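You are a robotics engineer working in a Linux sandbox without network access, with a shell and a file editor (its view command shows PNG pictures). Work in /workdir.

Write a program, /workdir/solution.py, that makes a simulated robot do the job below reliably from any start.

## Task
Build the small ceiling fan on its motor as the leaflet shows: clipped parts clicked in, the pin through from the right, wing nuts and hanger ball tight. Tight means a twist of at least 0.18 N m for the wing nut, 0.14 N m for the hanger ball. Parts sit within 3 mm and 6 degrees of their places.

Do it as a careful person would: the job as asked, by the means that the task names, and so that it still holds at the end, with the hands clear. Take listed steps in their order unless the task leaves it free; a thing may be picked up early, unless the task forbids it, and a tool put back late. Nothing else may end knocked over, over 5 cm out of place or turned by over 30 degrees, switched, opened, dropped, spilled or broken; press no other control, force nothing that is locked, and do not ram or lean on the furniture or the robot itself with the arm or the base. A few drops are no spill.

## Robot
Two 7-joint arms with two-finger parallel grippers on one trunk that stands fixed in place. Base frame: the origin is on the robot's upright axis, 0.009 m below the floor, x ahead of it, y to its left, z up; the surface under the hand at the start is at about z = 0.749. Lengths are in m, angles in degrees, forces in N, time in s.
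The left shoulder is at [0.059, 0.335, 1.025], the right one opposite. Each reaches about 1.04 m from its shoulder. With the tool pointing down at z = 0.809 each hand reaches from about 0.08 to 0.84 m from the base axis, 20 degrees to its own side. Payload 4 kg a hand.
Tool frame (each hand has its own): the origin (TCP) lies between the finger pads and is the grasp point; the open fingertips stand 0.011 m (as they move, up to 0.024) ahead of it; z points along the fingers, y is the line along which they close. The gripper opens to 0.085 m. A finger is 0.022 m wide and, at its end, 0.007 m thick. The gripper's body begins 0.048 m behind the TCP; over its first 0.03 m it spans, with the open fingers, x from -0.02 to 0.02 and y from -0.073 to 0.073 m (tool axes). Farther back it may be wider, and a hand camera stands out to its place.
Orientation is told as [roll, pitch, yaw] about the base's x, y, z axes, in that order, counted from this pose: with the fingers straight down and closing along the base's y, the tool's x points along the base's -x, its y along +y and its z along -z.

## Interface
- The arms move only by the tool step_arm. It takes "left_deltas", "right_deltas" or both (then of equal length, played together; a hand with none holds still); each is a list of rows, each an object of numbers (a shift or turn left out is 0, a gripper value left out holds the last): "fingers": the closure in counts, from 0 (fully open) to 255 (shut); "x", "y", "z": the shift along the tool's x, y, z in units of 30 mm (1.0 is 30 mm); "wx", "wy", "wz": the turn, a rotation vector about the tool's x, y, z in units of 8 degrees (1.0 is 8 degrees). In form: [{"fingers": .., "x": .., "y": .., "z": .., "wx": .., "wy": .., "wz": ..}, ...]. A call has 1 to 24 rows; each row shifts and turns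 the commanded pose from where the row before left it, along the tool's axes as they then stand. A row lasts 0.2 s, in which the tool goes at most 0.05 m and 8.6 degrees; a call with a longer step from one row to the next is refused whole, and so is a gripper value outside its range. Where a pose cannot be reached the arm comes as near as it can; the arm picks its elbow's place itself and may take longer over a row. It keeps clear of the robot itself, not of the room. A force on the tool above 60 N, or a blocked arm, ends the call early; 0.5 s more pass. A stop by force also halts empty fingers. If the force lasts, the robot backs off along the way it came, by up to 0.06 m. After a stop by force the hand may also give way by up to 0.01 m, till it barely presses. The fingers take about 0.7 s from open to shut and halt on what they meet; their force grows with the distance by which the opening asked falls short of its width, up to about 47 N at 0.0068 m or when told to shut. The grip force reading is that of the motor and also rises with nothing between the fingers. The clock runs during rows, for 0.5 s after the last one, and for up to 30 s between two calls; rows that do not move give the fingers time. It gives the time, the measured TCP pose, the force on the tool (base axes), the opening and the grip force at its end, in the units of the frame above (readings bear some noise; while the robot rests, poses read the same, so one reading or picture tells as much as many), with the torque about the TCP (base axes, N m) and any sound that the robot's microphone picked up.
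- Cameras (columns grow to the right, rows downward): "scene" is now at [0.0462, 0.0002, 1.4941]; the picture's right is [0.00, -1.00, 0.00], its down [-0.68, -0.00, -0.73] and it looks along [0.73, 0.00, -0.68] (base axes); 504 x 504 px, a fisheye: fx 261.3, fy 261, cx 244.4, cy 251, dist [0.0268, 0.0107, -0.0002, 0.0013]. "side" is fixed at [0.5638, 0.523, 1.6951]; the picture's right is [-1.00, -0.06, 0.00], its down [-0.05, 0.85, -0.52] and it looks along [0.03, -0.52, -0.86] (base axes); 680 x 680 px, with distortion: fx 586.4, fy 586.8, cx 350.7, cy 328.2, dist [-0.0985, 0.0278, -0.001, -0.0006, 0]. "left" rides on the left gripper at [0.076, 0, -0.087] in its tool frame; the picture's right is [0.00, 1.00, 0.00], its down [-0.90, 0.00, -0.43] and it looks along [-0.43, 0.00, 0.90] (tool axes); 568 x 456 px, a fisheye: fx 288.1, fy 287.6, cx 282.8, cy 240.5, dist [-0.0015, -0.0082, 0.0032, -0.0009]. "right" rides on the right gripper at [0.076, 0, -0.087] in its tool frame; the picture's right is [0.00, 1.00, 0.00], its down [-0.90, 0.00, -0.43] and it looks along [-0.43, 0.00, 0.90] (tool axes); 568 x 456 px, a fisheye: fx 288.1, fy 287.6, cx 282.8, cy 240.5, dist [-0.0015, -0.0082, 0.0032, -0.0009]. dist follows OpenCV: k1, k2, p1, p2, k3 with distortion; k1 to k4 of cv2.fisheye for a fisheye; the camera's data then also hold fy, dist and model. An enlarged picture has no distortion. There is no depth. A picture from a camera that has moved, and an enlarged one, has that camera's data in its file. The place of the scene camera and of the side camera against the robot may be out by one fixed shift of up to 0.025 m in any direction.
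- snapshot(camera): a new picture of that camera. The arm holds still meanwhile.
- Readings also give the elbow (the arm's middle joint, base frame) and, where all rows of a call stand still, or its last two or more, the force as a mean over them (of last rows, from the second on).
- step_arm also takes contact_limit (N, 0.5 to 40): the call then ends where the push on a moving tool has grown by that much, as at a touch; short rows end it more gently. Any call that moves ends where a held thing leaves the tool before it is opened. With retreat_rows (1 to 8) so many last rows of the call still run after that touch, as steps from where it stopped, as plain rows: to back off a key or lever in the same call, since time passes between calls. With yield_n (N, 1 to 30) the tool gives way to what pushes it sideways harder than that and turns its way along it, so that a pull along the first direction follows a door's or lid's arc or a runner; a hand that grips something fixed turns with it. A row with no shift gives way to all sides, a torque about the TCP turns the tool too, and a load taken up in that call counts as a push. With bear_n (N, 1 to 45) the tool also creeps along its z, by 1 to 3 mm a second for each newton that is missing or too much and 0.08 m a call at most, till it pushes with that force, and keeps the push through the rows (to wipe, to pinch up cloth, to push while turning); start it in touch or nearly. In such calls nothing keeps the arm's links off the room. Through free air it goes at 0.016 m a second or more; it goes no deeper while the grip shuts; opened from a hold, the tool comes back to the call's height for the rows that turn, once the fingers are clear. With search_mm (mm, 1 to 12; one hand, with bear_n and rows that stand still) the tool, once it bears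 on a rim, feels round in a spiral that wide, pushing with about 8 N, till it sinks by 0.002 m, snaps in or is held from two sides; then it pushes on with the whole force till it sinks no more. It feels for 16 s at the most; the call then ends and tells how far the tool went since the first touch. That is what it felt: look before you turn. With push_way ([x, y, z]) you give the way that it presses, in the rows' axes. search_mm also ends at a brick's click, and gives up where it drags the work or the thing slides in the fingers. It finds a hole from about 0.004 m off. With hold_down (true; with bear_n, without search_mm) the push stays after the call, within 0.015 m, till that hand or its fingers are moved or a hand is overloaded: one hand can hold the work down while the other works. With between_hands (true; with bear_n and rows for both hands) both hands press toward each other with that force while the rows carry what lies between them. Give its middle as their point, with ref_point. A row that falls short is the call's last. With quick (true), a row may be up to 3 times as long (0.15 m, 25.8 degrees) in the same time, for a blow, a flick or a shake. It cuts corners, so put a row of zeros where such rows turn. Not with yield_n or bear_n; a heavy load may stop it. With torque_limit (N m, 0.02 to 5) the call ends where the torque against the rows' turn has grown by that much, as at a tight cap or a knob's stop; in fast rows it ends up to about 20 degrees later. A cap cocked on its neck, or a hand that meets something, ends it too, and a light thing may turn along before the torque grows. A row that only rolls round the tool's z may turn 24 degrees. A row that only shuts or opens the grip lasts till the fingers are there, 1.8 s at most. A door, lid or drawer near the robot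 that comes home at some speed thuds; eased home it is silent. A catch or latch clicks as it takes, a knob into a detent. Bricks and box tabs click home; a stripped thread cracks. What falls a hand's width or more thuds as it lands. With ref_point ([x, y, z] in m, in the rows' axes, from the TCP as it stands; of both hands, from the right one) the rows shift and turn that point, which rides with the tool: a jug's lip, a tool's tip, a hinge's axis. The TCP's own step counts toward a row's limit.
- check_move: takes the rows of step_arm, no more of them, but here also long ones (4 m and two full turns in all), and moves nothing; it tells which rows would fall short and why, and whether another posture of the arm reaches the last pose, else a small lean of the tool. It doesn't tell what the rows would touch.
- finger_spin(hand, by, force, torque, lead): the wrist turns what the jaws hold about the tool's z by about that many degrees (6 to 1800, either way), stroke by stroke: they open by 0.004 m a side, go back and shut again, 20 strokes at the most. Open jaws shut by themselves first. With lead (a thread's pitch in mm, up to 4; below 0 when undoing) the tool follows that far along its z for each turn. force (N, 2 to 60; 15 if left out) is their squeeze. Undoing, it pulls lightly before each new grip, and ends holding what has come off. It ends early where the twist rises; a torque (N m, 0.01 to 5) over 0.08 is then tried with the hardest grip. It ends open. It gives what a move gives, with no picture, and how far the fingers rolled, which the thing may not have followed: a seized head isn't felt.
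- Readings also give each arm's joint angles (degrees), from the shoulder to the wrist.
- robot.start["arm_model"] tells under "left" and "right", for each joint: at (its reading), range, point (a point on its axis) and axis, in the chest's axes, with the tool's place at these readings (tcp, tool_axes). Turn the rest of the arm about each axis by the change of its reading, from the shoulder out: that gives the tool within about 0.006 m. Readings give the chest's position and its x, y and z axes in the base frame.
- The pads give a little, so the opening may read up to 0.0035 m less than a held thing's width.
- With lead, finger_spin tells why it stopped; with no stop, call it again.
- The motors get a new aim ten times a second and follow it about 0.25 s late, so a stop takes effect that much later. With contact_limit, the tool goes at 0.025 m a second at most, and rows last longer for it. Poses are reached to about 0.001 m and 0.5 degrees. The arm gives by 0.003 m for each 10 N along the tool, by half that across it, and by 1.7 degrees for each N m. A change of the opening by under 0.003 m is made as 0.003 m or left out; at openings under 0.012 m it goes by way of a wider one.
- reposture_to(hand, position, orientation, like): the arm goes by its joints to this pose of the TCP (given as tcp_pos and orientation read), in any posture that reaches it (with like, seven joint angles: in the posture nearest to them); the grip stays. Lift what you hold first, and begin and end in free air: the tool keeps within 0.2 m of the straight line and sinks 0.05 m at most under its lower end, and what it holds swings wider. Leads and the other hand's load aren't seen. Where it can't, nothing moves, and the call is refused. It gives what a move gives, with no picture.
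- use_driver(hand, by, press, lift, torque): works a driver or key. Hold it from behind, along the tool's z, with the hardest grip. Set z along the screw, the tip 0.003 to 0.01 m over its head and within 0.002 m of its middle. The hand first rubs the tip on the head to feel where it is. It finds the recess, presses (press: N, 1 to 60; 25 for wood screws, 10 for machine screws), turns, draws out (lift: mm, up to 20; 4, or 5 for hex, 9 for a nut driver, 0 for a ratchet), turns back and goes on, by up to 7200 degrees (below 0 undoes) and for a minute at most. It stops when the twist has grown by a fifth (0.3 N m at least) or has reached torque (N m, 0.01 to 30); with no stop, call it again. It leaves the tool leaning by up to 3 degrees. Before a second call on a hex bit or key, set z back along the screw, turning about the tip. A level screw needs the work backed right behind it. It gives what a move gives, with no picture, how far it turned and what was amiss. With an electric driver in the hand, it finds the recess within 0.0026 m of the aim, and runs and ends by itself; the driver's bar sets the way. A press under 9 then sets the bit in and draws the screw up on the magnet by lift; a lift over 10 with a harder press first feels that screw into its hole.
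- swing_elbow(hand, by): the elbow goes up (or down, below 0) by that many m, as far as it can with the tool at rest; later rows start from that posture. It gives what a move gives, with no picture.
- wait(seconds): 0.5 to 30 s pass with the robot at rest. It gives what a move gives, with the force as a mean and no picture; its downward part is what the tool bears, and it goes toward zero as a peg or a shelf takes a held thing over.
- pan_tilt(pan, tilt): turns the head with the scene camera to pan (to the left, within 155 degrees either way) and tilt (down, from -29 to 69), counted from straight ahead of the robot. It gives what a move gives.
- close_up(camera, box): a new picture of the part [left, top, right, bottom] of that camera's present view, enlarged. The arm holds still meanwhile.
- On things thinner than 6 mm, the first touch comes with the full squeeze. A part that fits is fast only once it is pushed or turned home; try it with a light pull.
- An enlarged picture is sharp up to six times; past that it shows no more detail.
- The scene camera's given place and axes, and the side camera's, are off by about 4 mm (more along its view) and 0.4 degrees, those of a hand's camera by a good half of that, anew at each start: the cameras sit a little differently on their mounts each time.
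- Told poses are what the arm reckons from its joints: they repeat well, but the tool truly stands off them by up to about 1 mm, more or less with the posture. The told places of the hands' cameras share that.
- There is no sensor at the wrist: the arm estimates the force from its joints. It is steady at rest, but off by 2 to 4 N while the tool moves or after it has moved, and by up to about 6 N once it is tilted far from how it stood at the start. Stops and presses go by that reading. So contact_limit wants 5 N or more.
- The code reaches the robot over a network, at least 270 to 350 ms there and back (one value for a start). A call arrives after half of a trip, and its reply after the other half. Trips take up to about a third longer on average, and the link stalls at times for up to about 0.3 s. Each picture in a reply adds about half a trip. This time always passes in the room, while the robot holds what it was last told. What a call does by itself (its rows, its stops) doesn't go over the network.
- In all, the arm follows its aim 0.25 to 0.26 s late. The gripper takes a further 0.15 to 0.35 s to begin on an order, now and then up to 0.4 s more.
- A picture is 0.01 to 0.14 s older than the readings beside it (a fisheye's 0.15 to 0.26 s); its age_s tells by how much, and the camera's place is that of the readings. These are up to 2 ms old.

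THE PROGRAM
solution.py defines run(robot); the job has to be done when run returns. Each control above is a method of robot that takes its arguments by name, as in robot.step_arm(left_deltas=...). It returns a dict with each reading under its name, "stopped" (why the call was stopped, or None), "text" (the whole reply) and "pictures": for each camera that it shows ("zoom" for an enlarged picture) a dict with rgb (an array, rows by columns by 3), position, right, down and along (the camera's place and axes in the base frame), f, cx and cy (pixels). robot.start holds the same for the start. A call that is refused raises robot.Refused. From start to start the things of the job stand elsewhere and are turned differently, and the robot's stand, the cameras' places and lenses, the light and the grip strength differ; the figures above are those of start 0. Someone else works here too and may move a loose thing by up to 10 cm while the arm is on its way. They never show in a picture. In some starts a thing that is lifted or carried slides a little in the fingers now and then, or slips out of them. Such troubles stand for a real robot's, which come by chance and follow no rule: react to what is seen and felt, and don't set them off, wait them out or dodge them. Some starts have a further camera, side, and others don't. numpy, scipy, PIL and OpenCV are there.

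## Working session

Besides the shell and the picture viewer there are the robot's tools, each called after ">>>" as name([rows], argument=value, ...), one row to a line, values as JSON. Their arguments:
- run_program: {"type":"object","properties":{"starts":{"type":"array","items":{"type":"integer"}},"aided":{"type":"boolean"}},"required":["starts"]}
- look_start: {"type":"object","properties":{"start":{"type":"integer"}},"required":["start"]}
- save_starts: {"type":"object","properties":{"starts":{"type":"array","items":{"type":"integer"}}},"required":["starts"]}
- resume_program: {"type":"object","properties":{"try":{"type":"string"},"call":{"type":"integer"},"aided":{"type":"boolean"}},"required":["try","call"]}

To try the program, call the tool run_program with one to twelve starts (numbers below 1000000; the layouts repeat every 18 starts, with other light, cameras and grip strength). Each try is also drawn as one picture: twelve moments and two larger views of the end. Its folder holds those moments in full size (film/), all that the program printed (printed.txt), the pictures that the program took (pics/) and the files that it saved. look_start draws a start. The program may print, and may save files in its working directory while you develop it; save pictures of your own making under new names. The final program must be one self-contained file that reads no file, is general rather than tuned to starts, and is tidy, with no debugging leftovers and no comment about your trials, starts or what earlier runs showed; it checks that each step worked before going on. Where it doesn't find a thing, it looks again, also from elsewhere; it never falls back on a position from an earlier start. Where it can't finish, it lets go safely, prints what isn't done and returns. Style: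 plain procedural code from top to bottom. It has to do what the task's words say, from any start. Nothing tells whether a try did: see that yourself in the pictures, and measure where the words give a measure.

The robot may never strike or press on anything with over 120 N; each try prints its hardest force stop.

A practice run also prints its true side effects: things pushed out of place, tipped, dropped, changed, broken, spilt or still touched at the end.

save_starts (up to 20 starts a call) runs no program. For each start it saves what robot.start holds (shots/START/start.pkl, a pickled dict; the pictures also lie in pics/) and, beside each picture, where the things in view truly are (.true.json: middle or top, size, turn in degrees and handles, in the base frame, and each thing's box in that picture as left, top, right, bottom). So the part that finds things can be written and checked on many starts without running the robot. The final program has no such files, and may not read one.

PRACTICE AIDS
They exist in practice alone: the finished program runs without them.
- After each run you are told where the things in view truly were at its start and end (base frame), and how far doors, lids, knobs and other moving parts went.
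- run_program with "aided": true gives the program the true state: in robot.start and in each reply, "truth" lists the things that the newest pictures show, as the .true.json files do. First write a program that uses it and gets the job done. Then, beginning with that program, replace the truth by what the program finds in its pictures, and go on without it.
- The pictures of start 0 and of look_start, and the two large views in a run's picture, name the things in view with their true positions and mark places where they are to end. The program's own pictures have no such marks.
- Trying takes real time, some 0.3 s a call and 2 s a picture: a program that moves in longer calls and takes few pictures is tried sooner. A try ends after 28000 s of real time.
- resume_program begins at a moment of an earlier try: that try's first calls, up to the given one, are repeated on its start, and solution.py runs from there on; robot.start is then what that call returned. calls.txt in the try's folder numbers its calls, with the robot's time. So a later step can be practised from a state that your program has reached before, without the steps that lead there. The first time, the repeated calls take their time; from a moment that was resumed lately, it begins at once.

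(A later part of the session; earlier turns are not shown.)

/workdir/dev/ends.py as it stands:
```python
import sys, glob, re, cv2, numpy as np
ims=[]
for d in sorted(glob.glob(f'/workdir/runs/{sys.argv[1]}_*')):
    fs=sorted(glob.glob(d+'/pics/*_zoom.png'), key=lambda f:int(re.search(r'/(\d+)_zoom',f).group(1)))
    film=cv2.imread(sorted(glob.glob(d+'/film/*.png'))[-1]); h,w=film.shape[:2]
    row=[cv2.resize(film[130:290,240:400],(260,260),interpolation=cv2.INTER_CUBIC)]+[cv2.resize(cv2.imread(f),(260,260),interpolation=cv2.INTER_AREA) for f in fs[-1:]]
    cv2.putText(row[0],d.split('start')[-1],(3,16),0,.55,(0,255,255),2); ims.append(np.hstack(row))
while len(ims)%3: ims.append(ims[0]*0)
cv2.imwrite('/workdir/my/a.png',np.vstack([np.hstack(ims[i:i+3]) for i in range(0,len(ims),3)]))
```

>>> run_program(starts=[971764,330683,878108,452439,54576,420804,43342,623658,984639,120129,835231,607435])

```text
start 971764: the program ran to its end; ended at 2468 s after 1050 calls; force stops 0; side effects: none; picture: runs/067_start971764/film.png
truly, at the start (base frame, m): small blade middle [0.482, 0.211, 0.755], turned 81.0 degrees; blade clamp middle [0.782, -0.343, 0.765], turned 3.0 degrees; small blade middle [0.618, 0.24, 0.767], turned 88.0 degrees; blade clamp middle [0.773, -0.389, 0.765], turned -3.0 degrees; small blade middle [0.708, 0.237, 0.767], turned 88.0 degrees; blade clamp middle [0.774, -0.455, 0.765], turned -4.0 degrees; small blade middle [0.887, 0.24, 0.755], turned -125.0 degrees; blade clamp middle [0.773, -0.508, 0.765], turned -2.0 degrees; short downrod middle [0.625, -0.339, 0.817], turned -92.0 degrees; clevis pin middle [0.617, -0.275, 0.755], turned 75.0 degrees; yoke cover middle [0.495, -0.297, 0.776], turned -101.0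 degrees; ceiling canopy middle [0.484, -0.472, 0.765], turned 146.0 degrees; wing nut middle [0.702, -0.322, 0.755], turned 70.0 degrees; wing nut middle [0.67, -0.273, 0.757], turned -8.0 degrees; wing nut middle [0.724, -0.448, 0.755], turned -93.0 degrees; wing nut middle [0.823, -0.557, 0.755], turned 140.0 degrees
truly, at the end (base frame, m): small blade middle [0.774, -0.21, 0.804], turned -48.0 degrees; blade clamp middle [0.727, -0.16, 0.81], turned -47.0 degrees; small blade middle [0.785, 0.008, 0.804], turned 42.0 degrees; blade clamp middle [0.606, -0.154, 0.81], turned 43.0 degrees; small blade middle [0.565, 0.018, 0.804], turned 133.0 degrees; blade clamp middle [0.76, -0.231, 0.756], turned -16.0 degrees; small blade middle [0.555, -0.2, 0.804], turned -138.0 degrees; blade clamp middle [0.773, -0.508, 0.765], turned -2.0 degrees; short downrod middle [0.625, -0.339, 0.817], turned -92.0 degrees; clevis pin middle [0.617, -0.275, 0.755], turned 75.0 degrees; yoke cover middle [0.511, -0.094, 0.776], turned -163.0 degrees; ceiling canopy middle [0.484, -0.472, 0.765], turned 146.0 degrees; wing nut middle [0.702, -0.322, 0.755], turned 70.0 degrees; wing nut middle [0.67, -0.273, 0.757], turned -8.0 degrees; wing nut middle [0.724, -0.448, 0.755], turned -93.0 degrees; wing nut middle [0.823, -0.557, 0.755], turned 140.0 degrees
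Setback: the blade had to be drawn out first.
Setback: the blade had to be drawn out first.
Setback: the clamp has slipped out.
Setback: the clamp can be neither taken nor drawn out.
Setback: the clamp can be neither taken nor drawn out.
Setback: the clamp can be neither taken nor drawn out.
Setback: the clamp can be neither taken nor drawn out.
Setback: the clamp can be neither taken nor drawn out.
Setback: the clamp can be neither taken nor drawn out.
Setback: the clamp can be neither taken nor drawn out.
Setback: the clamp can be neither taken nor drawn out.
Setback: the clamp can be neither taken nor drawn out.
Setback: the clamp had to be drawn out first.
Setback: the clamp can be neither taken nor drawn out.
Setback: the clamp can be neither taken nor drawn out.
Setback: the clamp can be neither taken nor drawn out.
Not done: clamp, clamp, wing nut, wing nut, wing nut, wing nut, downrod, pin, yoke cover, canopy, hanger ball.

start 330683: the program ran to its end; ended at 3568 s after 1832 calls; force stops 0; side effects: none; picture: runs/067_start330683/film.png
truly, at the start (base frame, m): small blade middle [0.514, 0.287, 0.755], turned 89.0 degrees; blade clamp middle [0.78, -0.291, 0.753], turned -1.0 degrees; small blade middle [0.604, 0.286, 0.755], turned 89.0 degrees; blade clamp middle [0.779, -0.352, 0.753], turned 5.0 degrees; small blade middle [0.694, 0.284, 0.755], turned 89.0 degrees; blade clamp middle [0.777, -0.401, 0.753], turned -7.0 degrees; small blade middle [0.822, 0.228, 0.748], turned 112.0 degrees; blade clamp middle [0.778, -0.459, 0.753], turned -1.0 degrees; short downrod middle [0.625, -0.294, 0.805], turned -91.0 degrees; clevis pin middle [0.648, -0.345, 0.746], turned 146.0 degrees; yoke cover middle [0.496, -0.229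, 0.764], turned 3.0 degrees; ceiling canopy middle [0.531, -0.361, 0.753], turned 16.0 degrees; wing nut middle [0.71, -0.304, 0.743], turned 167.0 degrees; wing nut middle [0.706, -0.389, 0.743], turned 136.0 degrees; wing nut middle [0.652, -0.485, 0.743], turned -134.0 degrees; wing nut middle [0.887, -0.367, 0.743], turned 31.0 degrees
truly, at the end (base frame, m): small blade middle [0.552, -0.155, 0.792], turned -137.0 degrees; blade clamp middle [0.723, -0.111, 0.797], turned -47.0 degrees; small blade middle [0.777, 0.057, 0.792], turned 42.0 degrees; blade clamp middle [0.602, -0.108, 0.797], turned 43.0 degrees; small blade middle [0.771, -0.16, 0.792], turned -46.0 degrees; blade clamp middle [0.604, 0.013, 0.797], turned -48.0 degrees; small blade middle [0.558, 0.065, 0.792], turned 132.0 degrees; blade clamp middle [0.726, 0.011, 0.797], turned 43.0 degrees; short downrod middle [0.664, -0.049, 0.852], turned -94.0 degrees; clevis pin middle [0.664, -0.05, 0.808], turned -91.0 degrees; yoke cover middle [0.664, -0.049, 0.817], turned 144.0 degrees; ceiling canopy middle [0.663, -0.049, 0.862], turned -118.0 degrees; wing nut middle [0.602, -0.108, 0.809], turned 91.0 degrees; wing nut middle [0.723, -0.111, 0.809], turned -175.0 degrees; wing nut middle [0.604, 0.013, 0.809], turned 141.0 degrees; wing nut middle [0.726, 0.011, 0.809], turned 129.0 degrees
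Setback: the clamp has slipped out.
Setback: the pin had to be drawn out first.
Setback: the pin had to be drawn out first.
Setback: the pin had to be drawn out first.
Setback: the hanger ball has slipped out.
The fan is built.

start 878108: the program ran to its end; ended at 2860 s after 1500 calls; force stops 0; side effects: none; picture: runs/067_start878108/film.png
truly, at the start (base frame, m): small blade middle [0.492, 0.35, 0.75], turned 79.0 degrees; blade clamp middle [0.763, -0.285, 0.76], turned 0.0 degrees; small blade middle [0.62, 0.295, 0.762], turned 86.0 degrees; blade clamp middle [0.763, -0.346, 0.76], turned -4.0 degrees; small blade middle [0.663, 0.11, 0.748], turned 175.0 degrees; blade clamp middle [0.758, -0.411, 0.76], turned -12.0 degrees; small blade middle [0.811, 0.25, 0.756], turned -173.0 degrees; blade clamp middle [0.756, -0.458, 0.76], turned -4.0 degrees; short downrod middle [0.611, -0.285, 0.812], turned -94.0 degrees; clevis pin middle [0.491, -0.269, 0.75], turned 12.0 degrees; yoke cover middle [0.461, -0.169, 0.771], turned -33.0 degrees; ceiling canopy middle [0.486, -0.485, 0.76], turned 13.0 degrees; wing nut middle [0.753, -0.231, 0.75], turned 32.0 degrees; wing nut middle [0.663, -0.304, 0.75], turned 158.0 degrees; wing nut middle [0.691, -0.364, 0.75], turned -70.0 degrees; wing nut middle [0.654, -0.485, 0.75], turned -93.0 degrees
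truly, at the end (base frame, m): small blade middle [0.781, 0.057, 0.799], turned 39.0 degrees; blade clamp middle [0.598, -0.099, 0.804], turned 39.0 degrees; small blade middle [0.764, -0.16, 0.799], turned -49.0 degrees; blade clamp middle [0.718, -0.109, 0.804], turned -50.0 degrees; small blade middle [0.563, 0.076, 0.799], turned 129.0 degrees; blade clamp middle [0.607, 0.023, 0.804], turned 130.0 degrees; small blade middle [0.545, -0.143, 0.799], turned -140.0 degrees; blade clamp middle [0.728, 0.013, 0.804], turned 40.0 degrees; short downrod middle [0.662, -0.043, 0.859], turned -97.0 degrees; clevis pin middle [0.662, -0.046, 0.815], turned -94.0 degrees; yoke cover middle [0.663, -0.043, 0.824], turned -104.0 degrees; ceiling canopy middle [0.663, -0.043, 0.869], turned 110.0 degrees; wing nut middle [0.719, -0.108, 0.816], turned -179.0 degrees; wing nut middle [0.597, -0.099, 0.816], turned 92.0 degrees; wing nut middle [0.728, 0.013, 0.816], turned 17.0 degrees; wing nut middle [0.607, 0.022, 0.816], turned -3.0 degrees
The fan is built.

start 452439: the program ran to its end; ended at 3729 s after 1845 calls; force stops 0; side effects: none; picture: runs/067_start452439/film.png
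truly, at the start (base frame, m): small blade middle [0.545, 0.268, 0.764], turned 87.0 degrees; blade clamp middle [0.79, -0.31, 0.762], turned -5.0 degrees; small blade middle [0.635, 0.263, 0.764], turned 87.0 degrees; blade clamp middle [0.785, -0.378, 0.762], turned -4.0 degrees; small blade middle [0.725, 0.258, 0.764], turned 87.0 degrees; blade clamp middle [0.779, -0.429, 0.762], turned 5.0 degrees; small blade middle [0.84, -0.067, 0.75], turned -93.0 degrees; blade clamp middle [0.776, -0.487, 0.762], turned -2.0 degrees; short downrod middle [0.632, -0.317, 0.814], turned -93.0 degrees; clevis pin middle [0.709, -0.328, 0.752], turned 150.0 degrees; yoke cover middle [0.626, -0.23, 0.773], turned -170.0 degrees; ceiling canopy middle [0.576, -0.581, 0.762], turned 118.0 degrees; wing nut middle [0.768, -0.24, 0.752], turned -17.0 degrees; wing nut middle [0.71, -0.37, 0.754], turned -3.0 degrees; wing nut middle [0.702, -0.443, 0.754], turned -7.0 degrees; wing nut middle [0.598, -0.462, 0.754], turned -20.0 degrees
truly, at the end (base frame, m): small blade middle [0.564, -0.176, 0.801], turned -139.0 degrees; blade clamp middle [0.738, -0.139, 0.806], turned -49.0 degrees; small blade middle [0.799, 0.027, 0.801], turned 39.0 degrees; blade clamp middle [0.617, -0.13, 0.806], turned 41.0 degrees; small blade middle [0.58, 0.044, 0.801], turned 130.0 degrees; blade clamp middle [0.624, -0.009, 0.806], turned -50.0 degrees; small blade middle [0.783, -0.19, 0.801], turned -49.0 degrees; blade clamp middle [0.746, -0.017, 0.806], turned 41.0 degrees; short downrod middle [0.681, -0.074, 0.861], turned 85.0 degrees; clevis pin middle [0.681, -0.076, 0.817], turned -92.0 degrees; yoke cover middle [0.681, -0.074, 0.826], turned -130.0 degrees; ceiling canopy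 middle [0.681, -0.073, 0.871], turned -30.0 degrees; wing nut middle [0.737, -0.139, 0.818], turned -171.0 degrees; wing nut middle [0.616, -0.131, 0.818], turned 145.0 degrees; wing nut middle [0.624, -0.009, 0.818], turned -169.0 degrees; wing nut middle [0.746, -0.017, 0.818], turned -93.0 degrees
Setback: the terminal block is not home.
Setback: the blade had to be drawn out first.
Setback: the blade had to be drawn out first.
Setback: the wing nut is not where it was.
Setback: the wing nut has slipped out.
Setback: the yoke cover is not where it was.
The fan is built.

start 54576: the program ran to its end; ended at 3315 s after 1717 calls; force stops 0; side effects: none; picture: runs/067_start54576/film.png
truly, at the start (base frame, m): small blade middle [0.519, 0.289, 0.759], turned 89.0 degrees; blade clamp middle [0.782, -0.291, 0.758], turned -1.0 degrees; small blade middle [0.864, -0.032, 0.745], turned -87.0 degrees; blade clamp middle [0.786, -0.352, 0.758], turned -1.0 degrees; small blade middle [0.661, 0.242, 0.755], turned 126.0 degrees; blade clamp middle [0.784, -0.409, 0.758], turned -4.0 degrees; small blade middle [0.883, 0.294, 0.745], turned -73.0 degrees; blade clamp middle [0.779, -0.459, 0.758], turned -1.0 degrees; short downrod middle [0.627, -0.293, 0.809], turned -91.0 degrees; clevis pin middle [0.656, -0.385, 0.749], turned 37.0 degrees; yoke cover middle [0.509, -0.262, 0.769], turned 12.0 degrees; ceiling canopy middle [0.473, -0.419, 0.758], turned -6.0 degrees; wing nut middle [0.729, -0.211, 0.747], turned 52.0 degrees; wing nut middle [0.707, -0.309, 0.747], turned -94.0 degrees; wing nut middle [0.705, -0.363, 0.747], turned -72.0 degrees; wing nut middle [0.693, -0.439, 0.747], turned 105.0 degrees
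truly, at the end (base frame, m): small blade middle [0.773, -0.161, 0.796], turned -47.0 degrees; blade clamp middle [0.726, -0.112, 0.802], turned -47.0 degrees; small blade middle [0.781, 0.056, 0.796], turned 41.0 degrees; blade clamp middle [0.604, -0.107, 0.802], turned 43.0 degrees; small blade middle [0.562, 0.066, 0.796], turned 132.0 degrees; blade clamp middle [0.608, 0.014, 0.802], turned 132.0 degrees; small blade middle [0.554, -0.155, 0.796], turned -137.0 degrees; blade clamp middle [0.73, 0.011, 0.802], turned 42.0 degrees; short downrod middle [0.667, -0.049, 0.856], turned 86.0 degrees; clevis pin middle [0.667, -0.05, 0.813], turned -92.0 degrees; yoke cover middle [0.667, -0.048, 0.822], turned -37.0 degrees; ceiling canopy middle [0.667, -0.049, 0.867], turned 88.0 degrees; wing nut middle [0.73, 0.01, 0.813], turned 37.0 degrees; wing nut middle [0.726, -0.111, 0.814], turned 122.0 degrees; wing nut middle [0.604, -0.108, 0.813], turned -39.0 degrees; wing nut middle [0.608, 0.014, 0.814], turned -13.0 degrees
Setback: the blade had to be drawn out first.
Setback: the blade had to be drawn out first.
Setback: the blade had to be drawn out first.
Setback: the wing nut has moved.
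Setback: the wing nut is not where it was.
Setback: the wing nut is not yet tight.
The fan is built.

start 420804: the program ran to its end; ended at 3030 s after 1556 calls; force stops 0; side effects: none; picture: runs/067_start420804/film.png
truly, at the start (base frame, m): small blade middle [0.519, 0.289, 0.756], turned 89.0 degrees; blade clamp middle [0.782, -0.291, 0.755], turned -1.0 degrees; small blade middle [0.864, -0.032, 0.743], turned -87.0 degrees; blade clamp middle [0.786, -0.352, 0.755], turned -1.0 degrees; small blade middle [0.661, 0.242, 0.752], turned 126.0 degrees; blade clamp middle [0.784, -0.409, 0.755], turned -4.0 degrees; small blade middle [0.883, 0.294, 0.743], turned -73.0 degrees; blade clamp middle [0.779, -0.459, 0.755], turned -1.0 degrees; short downrod middle [0.627, -0.293, 0.806], turned -91.0 degrees; clevis pin middle [0.656, -0.385, 0.746], turned 37.0 degrees; yoke cover middle [0.509, -0.262, 0.766], turned 12.0 degrees; ceiling canopy middle [0.473, -0.419, 0.755], turned -6.0 degrees; wing nut middle [0.729, -0.211, 0.745], turned 52.0 degrees; wing nut middle [0.707, -0.309, 0.745], turned -94.0 degrees; wing nut middle [0.705, -0.363, 0.745], turned -72.0 degrees; wing nut middle [0.693, -0.439, 0.745], turned 105.0 degrees
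truly, at the end (base frame, m): small blade middle [0.773, -0.162, 0.793], turned -47.0 degrees; blade clamp middle [0.726, -0.111, 0.799], turned -47.0 degrees; small blade middle [0.782, 0.056, 0.793], turned 41.0 degrees; blade clamp middle [0.605, -0.107, 0.799], turned 42.0 degrees; small blade middle [0.561, 0.065, 0.793], turned 132.0 degrees; blade clamp middle [0.608, 0.014, 0.799], turned 132.0 degrees; small blade middle [0.554, -0.154, 0.793], turned -137.0 degrees; blade clamp middle [0.73, 0.01, 0.799], turned 42.0 degrees; short downrod middle [0.667, -0.049, 0.853], turned 87.0 degrees; clevis pin middle [0.667, -0.05, 0.81], turned -90.0 degrees; yoke cover middle [0.667, -0.049, 0.819], turned 132.0 degrees; ceiling canopy middle [0.667, -0.049, 0.864], turned -178.0 degrees; wing nut middle [0.726, -0.111, 0.811], turned -16.0 degrees; wing nut middle [0.604, -0.107, 0.811], turned 109.0 degrees; wing nut middle [0.608, 0.014, 0.811], turned 157.0 degrees; wing nut middle [0.73, 0.01, 0.811], turned 11.0 degrees
Setback: the blade had to be drawn out first.
Setback: the blade had to be drawn out first.
The fan is built.

start 43342: the program ran to its end; ended at 4110 s after 2100 calls; force stops 1, the hardest at 65 N; side effects: none; picture: runs/067_start43342/film.png
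truly, at the start (base frame, m): small blade middle [0.482, 0.211, 0.75], turned 81.0 degrees; blade clamp middle [0.782, -0.343, 0.761], turned 3.0 degrees; small blade middle [0.618, 0.24, 0.762], turned 88.0 degrees; blade clamp middle [0.773, -0.389, 0.761], turned -3.0 degrees; small blade middle [0.708, 0.237, 0.762], turned 88.0 degrees; blade clamp middle [0.774, -0.455, 0.761], turned -4.0 degrees; small blade middle [0.887, 0.24, 0.75], turned -125.0 degrees; blade clamp middle [0.773, -0.508, 0.761], turned -2.0 degrees; short downrod middle [0.625, -0.339, 0.812], turned -92.0 degrees; clevis pin middle [0.617, -0.275, 0.75], turned 75.0 degrees; yoke cover middle [0.495, -0.297, 0.772], turned -101.0 degrees; ceiling canopy middle [0.484, -0.472, 0.761], turned 146.0 degrees; wing nut middle [0.702, -0.322, 0.751], turned 70.0 degrees; wing nut middle [0.67, -0.273, 0.753], turned -8.0 degrees; wing nut middle [0.724, -0.448, 0.751], turned -93.0 degrees; wing nut middle [0.823, -0.557, 0.751], turned 140.0 degrees
truly, at the end (base frame, m): small blade middle [0.775, -0.209, 0.799], turned -47.0 degrees; blade clamp middle [0.728, -0.159, 0.805], turned -47.0 degrees; small blade middle [0.785, 0.008, 0.799], turned 41.0 degrees; blade clamp middle [0.606, -0.153, 0.805], turned 41.0 degrees; small blade middle [0.567, 0.02, 0.799], turned 131.0 degrees; blade clamp middle [0.612, -0.032, 0.805], turned -48.0 degrees; small blade middle [0.555, -0.2, 0.799], turned -138.0 degrees; blade clamp middle [0.733, -0.037, 0.805], turned 41.0 degrees; short downrod middle [0.67, -0.095, 0.859], turned -94.0 degrees; clevis pin middle [0.67, -0.096, 0.816], turned -93.0 degrees; yoke cover middle [0.669, -0.096, 0.825], turned 175.0 degrees; ceiling canopy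 middle [0.669, -0.095, 0.87], turned 21.0 degrees; wing nut middle [0.606, -0.153, 0.817], turned 80.0 degrees; wing nut middle [0.728, -0.159, 0.817], turned -20.0 degrees; wing nut middle [0.611, -0.032, 0.817], turned -25.0 degrees; wing nut middle [0.733, -0.037, 0.817], turned 124.0 degrees
Setback: the terminal block has moved.
Setback: the terminal block is not where it was.
Setback: the blade had to be drawn out first.
Setback: the blade had to be drawn out first.
Setback: the blade has slipped out.
Setback: the blade had to be drawn out first.
Setback: stopped in row 4 (right hand): the arm was blocked; the commanded pose is now the measured one.
Setback: stopped in row 5 (right hand): the force on the tool passed its limit at 65 N (the readings are from after the stop); the commanded pose is now the measured one.
Setback: the hanger ball has slipped out.
The fan is built.

start 623658: the program ran to its end; ended at 3055 s after 1578 calls; force stops 0; side effects: none; picture: runs/067_start623658/film.png
truly, at the start (base frame, m): small blade middle [0.498, 0.401, 0.748], turned -92.0 degrees; blade clamp middle [0.766, -0.208, 0.756], turned -10.0 degrees; small blade middle [0.717, 0.412, 0.757], turned -81.0 degrees; blade clamp middle [0.762, -0.27, 0.756], turned -4.0 degrees; small blade middle [0.639, 0.198, 0.745], turned 176.0 degrees; blade clamp middle [0.762, -0.323, 0.756], turned -5.0 degrees; small blade middle [0.856, 0.219, 0.748], turned 73.0 degrees; blade clamp middle [0.754, -0.388, 0.756], turned -6.0 degrees; short downrod middle [0.611, -0.207, 0.808], turned -94.0 degrees; clevis pin middle [0.592, -0.165, 0.746], turned -175.0 degrees; yoke cover middle [0.484, -0.189, 0.767], turned -107.0 degrees; ceiling canopy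 middle [0.474, -0.308, 0.756], turned -91.0 degrees; wing nut middle [0.683, -0.131, 0.746], turned 57.0 degrees; wing nut middle [0.79, -0.154, 0.746], turned 76.0 degrees; wing nut middle [0.683, -0.343, 0.748], turned -33.0 degrees; wing nut middle [0.688, -0.398, 0.746], turned 29.0 degrees
truly, at the end (base frame, m): small blade middle [0.764, -0.084, 0.795], turned -50.0 degrees; blade clamp middle [0.72, -0.031, 0.8], turned -51.0 degrees; small blade middle [0.546, -0.066, 0.795], turned -140.0 degrees; blade clamp middle [0.6, -0.021, 0.8], turned 40.0 degrees; small blade middle [0.567, 0.154, 0.795], turned 128.0 degrees; blade clamp middle [0.609, 0.1, 0.8], turned -51.0 degrees; small blade middle [0.785, 0.132, 0.795], turned 38.0 degrees; blade clamp middle [0.731, 0.09, 0.8], turned 39.0 degrees; short downrod middle [0.665, 0.034, 0.855], turned -96.0 degrees; clevis pin middle [0.665, 0.033, 0.811], turned -94.0 degrees; yoke cover middle [0.665, 0.034, 0.82], turned -124.0 degrees; ceiling canopy middle [0.664, 0.034, 0.865], turned 138.0 degrees; wing nut middle [0.72, -0.032, 0.812], turned -97.0 degrees; wing nut middle [0.599, -0.021, 0.812], turned -141.0 degrees; wing nut middle [0.609, 0.1, 0.812], turned -98.0 degrees; wing nut middle [0.73, 0.09, 0.812], turned 52.0 degrees
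Setback: the blade had to be drawn out first.
Setback: the blade had to be drawn out first.
The fan is built.

start 984639: the program ran to its end; ended at 4524 s after 2414 calls; force stops 0; side effects: none; picture: runs/067_start984639/film.png
truly, at the start (base frame, m): small blade middle [0.502, 0.152, 0.749], turned -84.0 degrees; blade clamp middle [0.76, -0.393, 0.754], turned -12.0 degrees; small blade middle [0.632, 0.194, 0.756], turned 84.0 degrees; blade clamp middle [0.753, -0.435, 0.754], turned -4.0 degrees; small blade middle [0.722, 0.185, 0.756], turned 84.0 degrees; blade clamp middle [0.75, -0.5, 0.754], turned -9.0 degrees; small blade middle [0.848, 0.2, 0.75], turned 71.0 degrees; blade clamp middle [0.744, -0.563, 0.754], turned -6.0 degrees; short downrod middle [0.605, -0.385, 0.806], turned -96.0 degrees; clevis pin middle [0.671, -0.44, 0.744], turned 117.0 degrees; yoke cover middle [0.513, -0.405, 0.765], turned -102.0 degrees; ceiling canopy middle [0.466, -0.559, 0.754], turned -127.0 degrees; wing nut middle [0.652, -0.303, 0.744], turned -79.0 degrees; wing nut middle [0.679, -0.422, 0.744], turned -66.0 degrees; wing nut middle [0.663, -0.519, 0.746], turned -4.0 degrees; wing nut middle [0.608, -0.546, 0.744], turned -9.0 degrees
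truly, at the end (base frame, m): small blade middle [0.568, -0.023, 0.793], turned 128.0 degrees; blade clamp middle [0.718, -0.212, 0.798], turned -52.0 degrees; small blade middle [0.786, -0.049, 0.793], turned 37.0 degrees; blade clamp middle [0.598, -0.199, 0.798], turned 39.0 degrees; small blade middle [0.761, -0.266, 0.793], turned -52.0 degrees; blade clamp middle [0.61, -0.078, 0.798], turned -52.0 degrees; small blade middle [0.543, -0.241, 0.793], turned -142.0 degrees; blade clamp middle [0.731, -0.091, 0.798], turned 39.0 degrees; short downrod middle [0.664, -0.145, 0.853], turned -98.0 degrees; clevis pin middle [0.664, -0.146, 0.809], turned -96.0 degrees; yoke cover middle [0.664, -0.145, 0.818], turned -77.0 degrees; ceiling canopy middle [0.664, -0.144, 0.863], turned -64.0 degrees; wing nut middle [0.597, -0.199, 0.81], turned 87.0 degrees; wing nut middle [0.61, -0.078, 0.81], turned 39.0 degrees; wing nut middle [0.718, -0.211, 0.81], turned 33.0 degrees; wing nut middle [0.731, -0.09, 0.81], turned 83.0 degrees
Setback: the capacitor is not where it was.
Setback: the yoke cover is not where it was.
Setback: no yoke cover is to be seen.
Setback: no yoke cover is to be seen.
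Setback: no yoke cover is to be seen.
The fan is built.

start 120129: the program ran to its end; ended at 3083 s after 1591 calls; force stops 0; side effects: none; picture: runs/067_start120129/film.png
truly, at the start (base frame, m): small blade middle [0.528, 0.217, 0.761], turned 87.0 degrees; blade clamp middle [0.769, -0.372, 0.76], turned -3.0 degrees; small blade middle [0.618, 0.212, 0.761], turned 87.0 degrees; blade clamp middle [0.768, -0.428, 0.76], turned 1.0 degrees; small blade middle [0.726, 0.13, 0.76], turned 85.0 degrees; blade clamp middle [0.765, -0.475, 0.76], turned 4.0 degrees; small blade middle [0.881, 0.193, 0.748], turned -104.0 degrees; blade clamp middle [0.76, -0.54, 0.76], turned -3.0 degrees; short downrod middle [0.614, -0.368, 0.811], turned -93.0 degrees; clevis pin middle [0.594, -0.53, 0.749], turned 171.0 degrees; yoke cover middle [0.465, -0.374, 0.771], turned 158.0 degrees; ceiling canopy middle [0.484, -0.572, 0.76], turned 72.0 degrees; wing nut middle [0.692, -0.315, 0.75], turned -80.0 degrees; wing nut middle [0.698, -0.378, 0.75], turned -71.0 degrees; wing nut middle [0.686, -0.49, 0.75], turned -13.0 degrees; wing nut middle [0.753, -0.595, 0.75], turned -144.0 degrees
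truly, at the end (base frame, m): small blade middle [0.764, -0.243, 0.798], turned -51.0 degrees; blade clamp middle [0.72, -0.19, 0.804], turned -49.0 degrees; small blade middle [0.781, -0.025, 0.798], turned 39.0 degrees; blade clamp middle [0.599, -0.182, 0.804], turned 40.0 degrees; small blade middle [0.562, -0.008, 0.798], turned 131.0 degrees; blade clamp middle [0.728, -0.068, 0.804], turned 40.0 degrees; small blade middle [0.546, -0.226, 0.798], turned -140.0 degrees; blade clamp middle [0.606, -0.061, 0.804], turned 130.0 degrees; short downrod middle [0.663, -0.125, 0.858], turned 85.0 degrees; clevis pin middle [0.663, -0.126, 0.815], turned -94.0 degrees; yoke cover middle [0.663, -0.126, 0.824], turned 156.0 degrees; ceiling canopy middle [0.663, -0.125, 0.869], turned 134.0 degrees; wing nut middle [0.607, -0.06, 0.816], turned -57.0 degrees; wing nut middle [0.598, -0.182, 0.816], turned 90.0 degrees; wing nut middle [0.72, -0.19, 0.816], turned 113.0 degrees; wing nut middle [0.728, -0.069, 0.816], turned 105.0 degrees
Setback: the blade had to be drawn out first.
Setback: the blade is not where it was.
Setback: the blade had to be drawn out first.
The fan is built.

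start 835231: the program ran to its end; ended at 3324 s after 1823 calls; force stops 0; side effects: none; picture: runs/067_start835231/film.png
truly, at the start (base frame, m): small blade middle [0.533, 0.381, 0.75], turned 84.0 degrees; blade clamp middle [0.751, -0.211, 0.748], turned -10.0 degrees; small blade middle [0.623, 0.372, 0.75], turned 84.0 degrees; blade clamp middle [0.744, -0.273, 0.748], turned -6.0 degrees; small blade middle [0.712, 0.364, 0.75], turned 84.0 degrees; blade clamp middle [0.737, -0.335, 0.748], turned 2.0 degrees; small blade middle [0.86, 0.429, 0.736], turned 120.0 degrees; blade clamp middle [0.733, -0.384, 0.748], turned -6.0 degrees; short downrod middle [0.595, -0.207, 0.8], turned -96.0 degrees; clevis pin middle [0.623, -0.329, 0.738], turned -148.0 degrees; yoke cover middle [0.46, -0.167, 0.759], turned 149.0 degrees; ceiling canopy middle [0.461, -0.315, 0.748], turned 84.0 degrees; wing nut middle [0.75, -0.152, 0.74], turned -40.0 degrees; wing nut middle [0.666, -0.22, 0.738], turned -69.0 degrees; wing nut middle [0.658, -0.277, 0.74], turned -9.0 degrees; wing nut middle [0.642, -0.352, 0.738], turned 62.0 degrees
truly, at the end (base frame, m): small blade middle [0.776, 0.129, 0.787], turned 37.0 degrees; blade clamp middle [0.708, -0.033, 0.792], turned -51.0 degrees; small blade middle [0.532, -0.062, 0.787], turned -142.0 degrees; blade clamp middle [0.587, -0.02, 0.792], turned 38.0 degrees; small blade middle [0.559, 0.156, 0.787], turned 127.0 degrees; blade clamp middle [0.6, 0.101, 0.792], turned 128.0 degrees; small blade middle [0.751, -0.087, 0.787], turned -51.0 degrees; blade clamp middle [0.722, 0.088, 0.792], turned 38.0 degrees; short downrod middle [0.654, 0.034, 0.847], turned -97.0 degrees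; clevis pin middle [0.654, 0.032, 0.803], turned -96.0 degrees; yoke cover middle [0.654, 0.033, 0.812], turned 55.0 degrees; ceiling canopy middle [0.654, 0.033, 0.857], turned -31.0 degrees; wing nut middle [0.708, -0.033, 0.804], turned 63.0 degrees; wing nut middle [0.721, 0.087, 0.804], turned 21.0 degrees; wing nut middle [0.587, -0.02, 0.804], turned -95.0 degrees; wing nut middle [0.6, 0.101, 0.804], turned -97.0 degrees
Setback: the blade had to be drawn out first.
Setback: the wing nut has slipped out.
Setback: the pin has slipped out.
The fan is built.

start 607435: the program ran to its end; ended at 3029 s after 1622 calls; force stops 0; side effects: none; picture: runs/067_start607435/film.png
truly, at the start (base frame, m): small blade middle [0.526, 0.257, 0.752], turned 88.0 degrees; blade clamp middle [0.777, -0.328, 0.75], turned -2.0 degrees; small blade middle [0.678, 0.093, 0.738], turned -3.0 degrees; blade clamp middle [0.775, -0.384, 0.75], turned -2.0 degrees; small blade middle [0.706, 0.25, 0.752], turned 88.0 degrees; blade clamp middle [0.769, -0.443, 0.75], turned -1.0 degrees; small blade middle [0.884, 0.221, 0.738], turned 157.0 degrees; blade clamp middle [0.77, -0.496, 0.75], turned -2.0 degrees; short downrod middle [0.622, -0.326, 0.802], turned -92.0 degrees; clevis pin middle [0.65, -0.464, 0.74], turned 86.0 degrees; yoke cover middle [0.501, -0.308, 0.761], turned 11.0 degrees; ceiling canopy middle [0.547, -0.6, 0.75], turned -153.0 degrees; wing nut middle [0.731, -0.274, 0.74], turned 100.0 degrees; wing nut middle [0.665, -0.299, 0.74], turned -133.0 degrees; wing nut middle [0.688, -0.402, 0.742], turned -12.0 degrees; wing nut middle [0.559, -0.493, 0.74], turned 25.0 degrees
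truly, at the end (base frame, m): small blade middle [0.783, 0.02, 0.789], turned 41.0 degrees; blade clamp middle [0.725, -0.147, 0.794], turned -49.0 degrees; small blade middle [0.564, 0.033, 0.789], turned 131.0 degrees; blade clamp middle [0.604, -0.141, 0.794], turned 42.0 degrees; small blade middle [0.77, -0.199, 0.789], turned -49.0 degrees; blade clamp middle [0.609, -0.019, 0.794], turned -48.0 degrees; small blade middle [0.552, -0.187, 0.789], turned -138.0 degrees; blade clamp middle [0.731, -0.025, 0.794], turned 41.0 degrees; short downrod middle [0.667, -0.083, 0.849], turned -95.0 degrees; clevis pin middle [0.667, -0.084, 0.805], turned -93.0 degrees; yoke cover middle [0.667, -0.083, 0.814], turned 111.0 degrees; ceiling canopy middle [0.667, -0.083, 0.859], turned 128.0 degrees; wing nut middle [0.603, -0.141, 0.806], turned 128.0 degrees; wing nut middle [0.609, -0.019, 0.806], turned 163.0 degrees; wing nut middle [0.724, -0.147, 0.806], turned -26.0 degrees; wing nut middle [0.731, -0.025, 0.806], turned 14.0 degrees
Setback: the blade had to be drawn out first.
Setback: the blade has slipped out.
The fan is built.
```

```bash
cd /workdir; python3 dev/ends.py 067
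```

```text
(no output)
```

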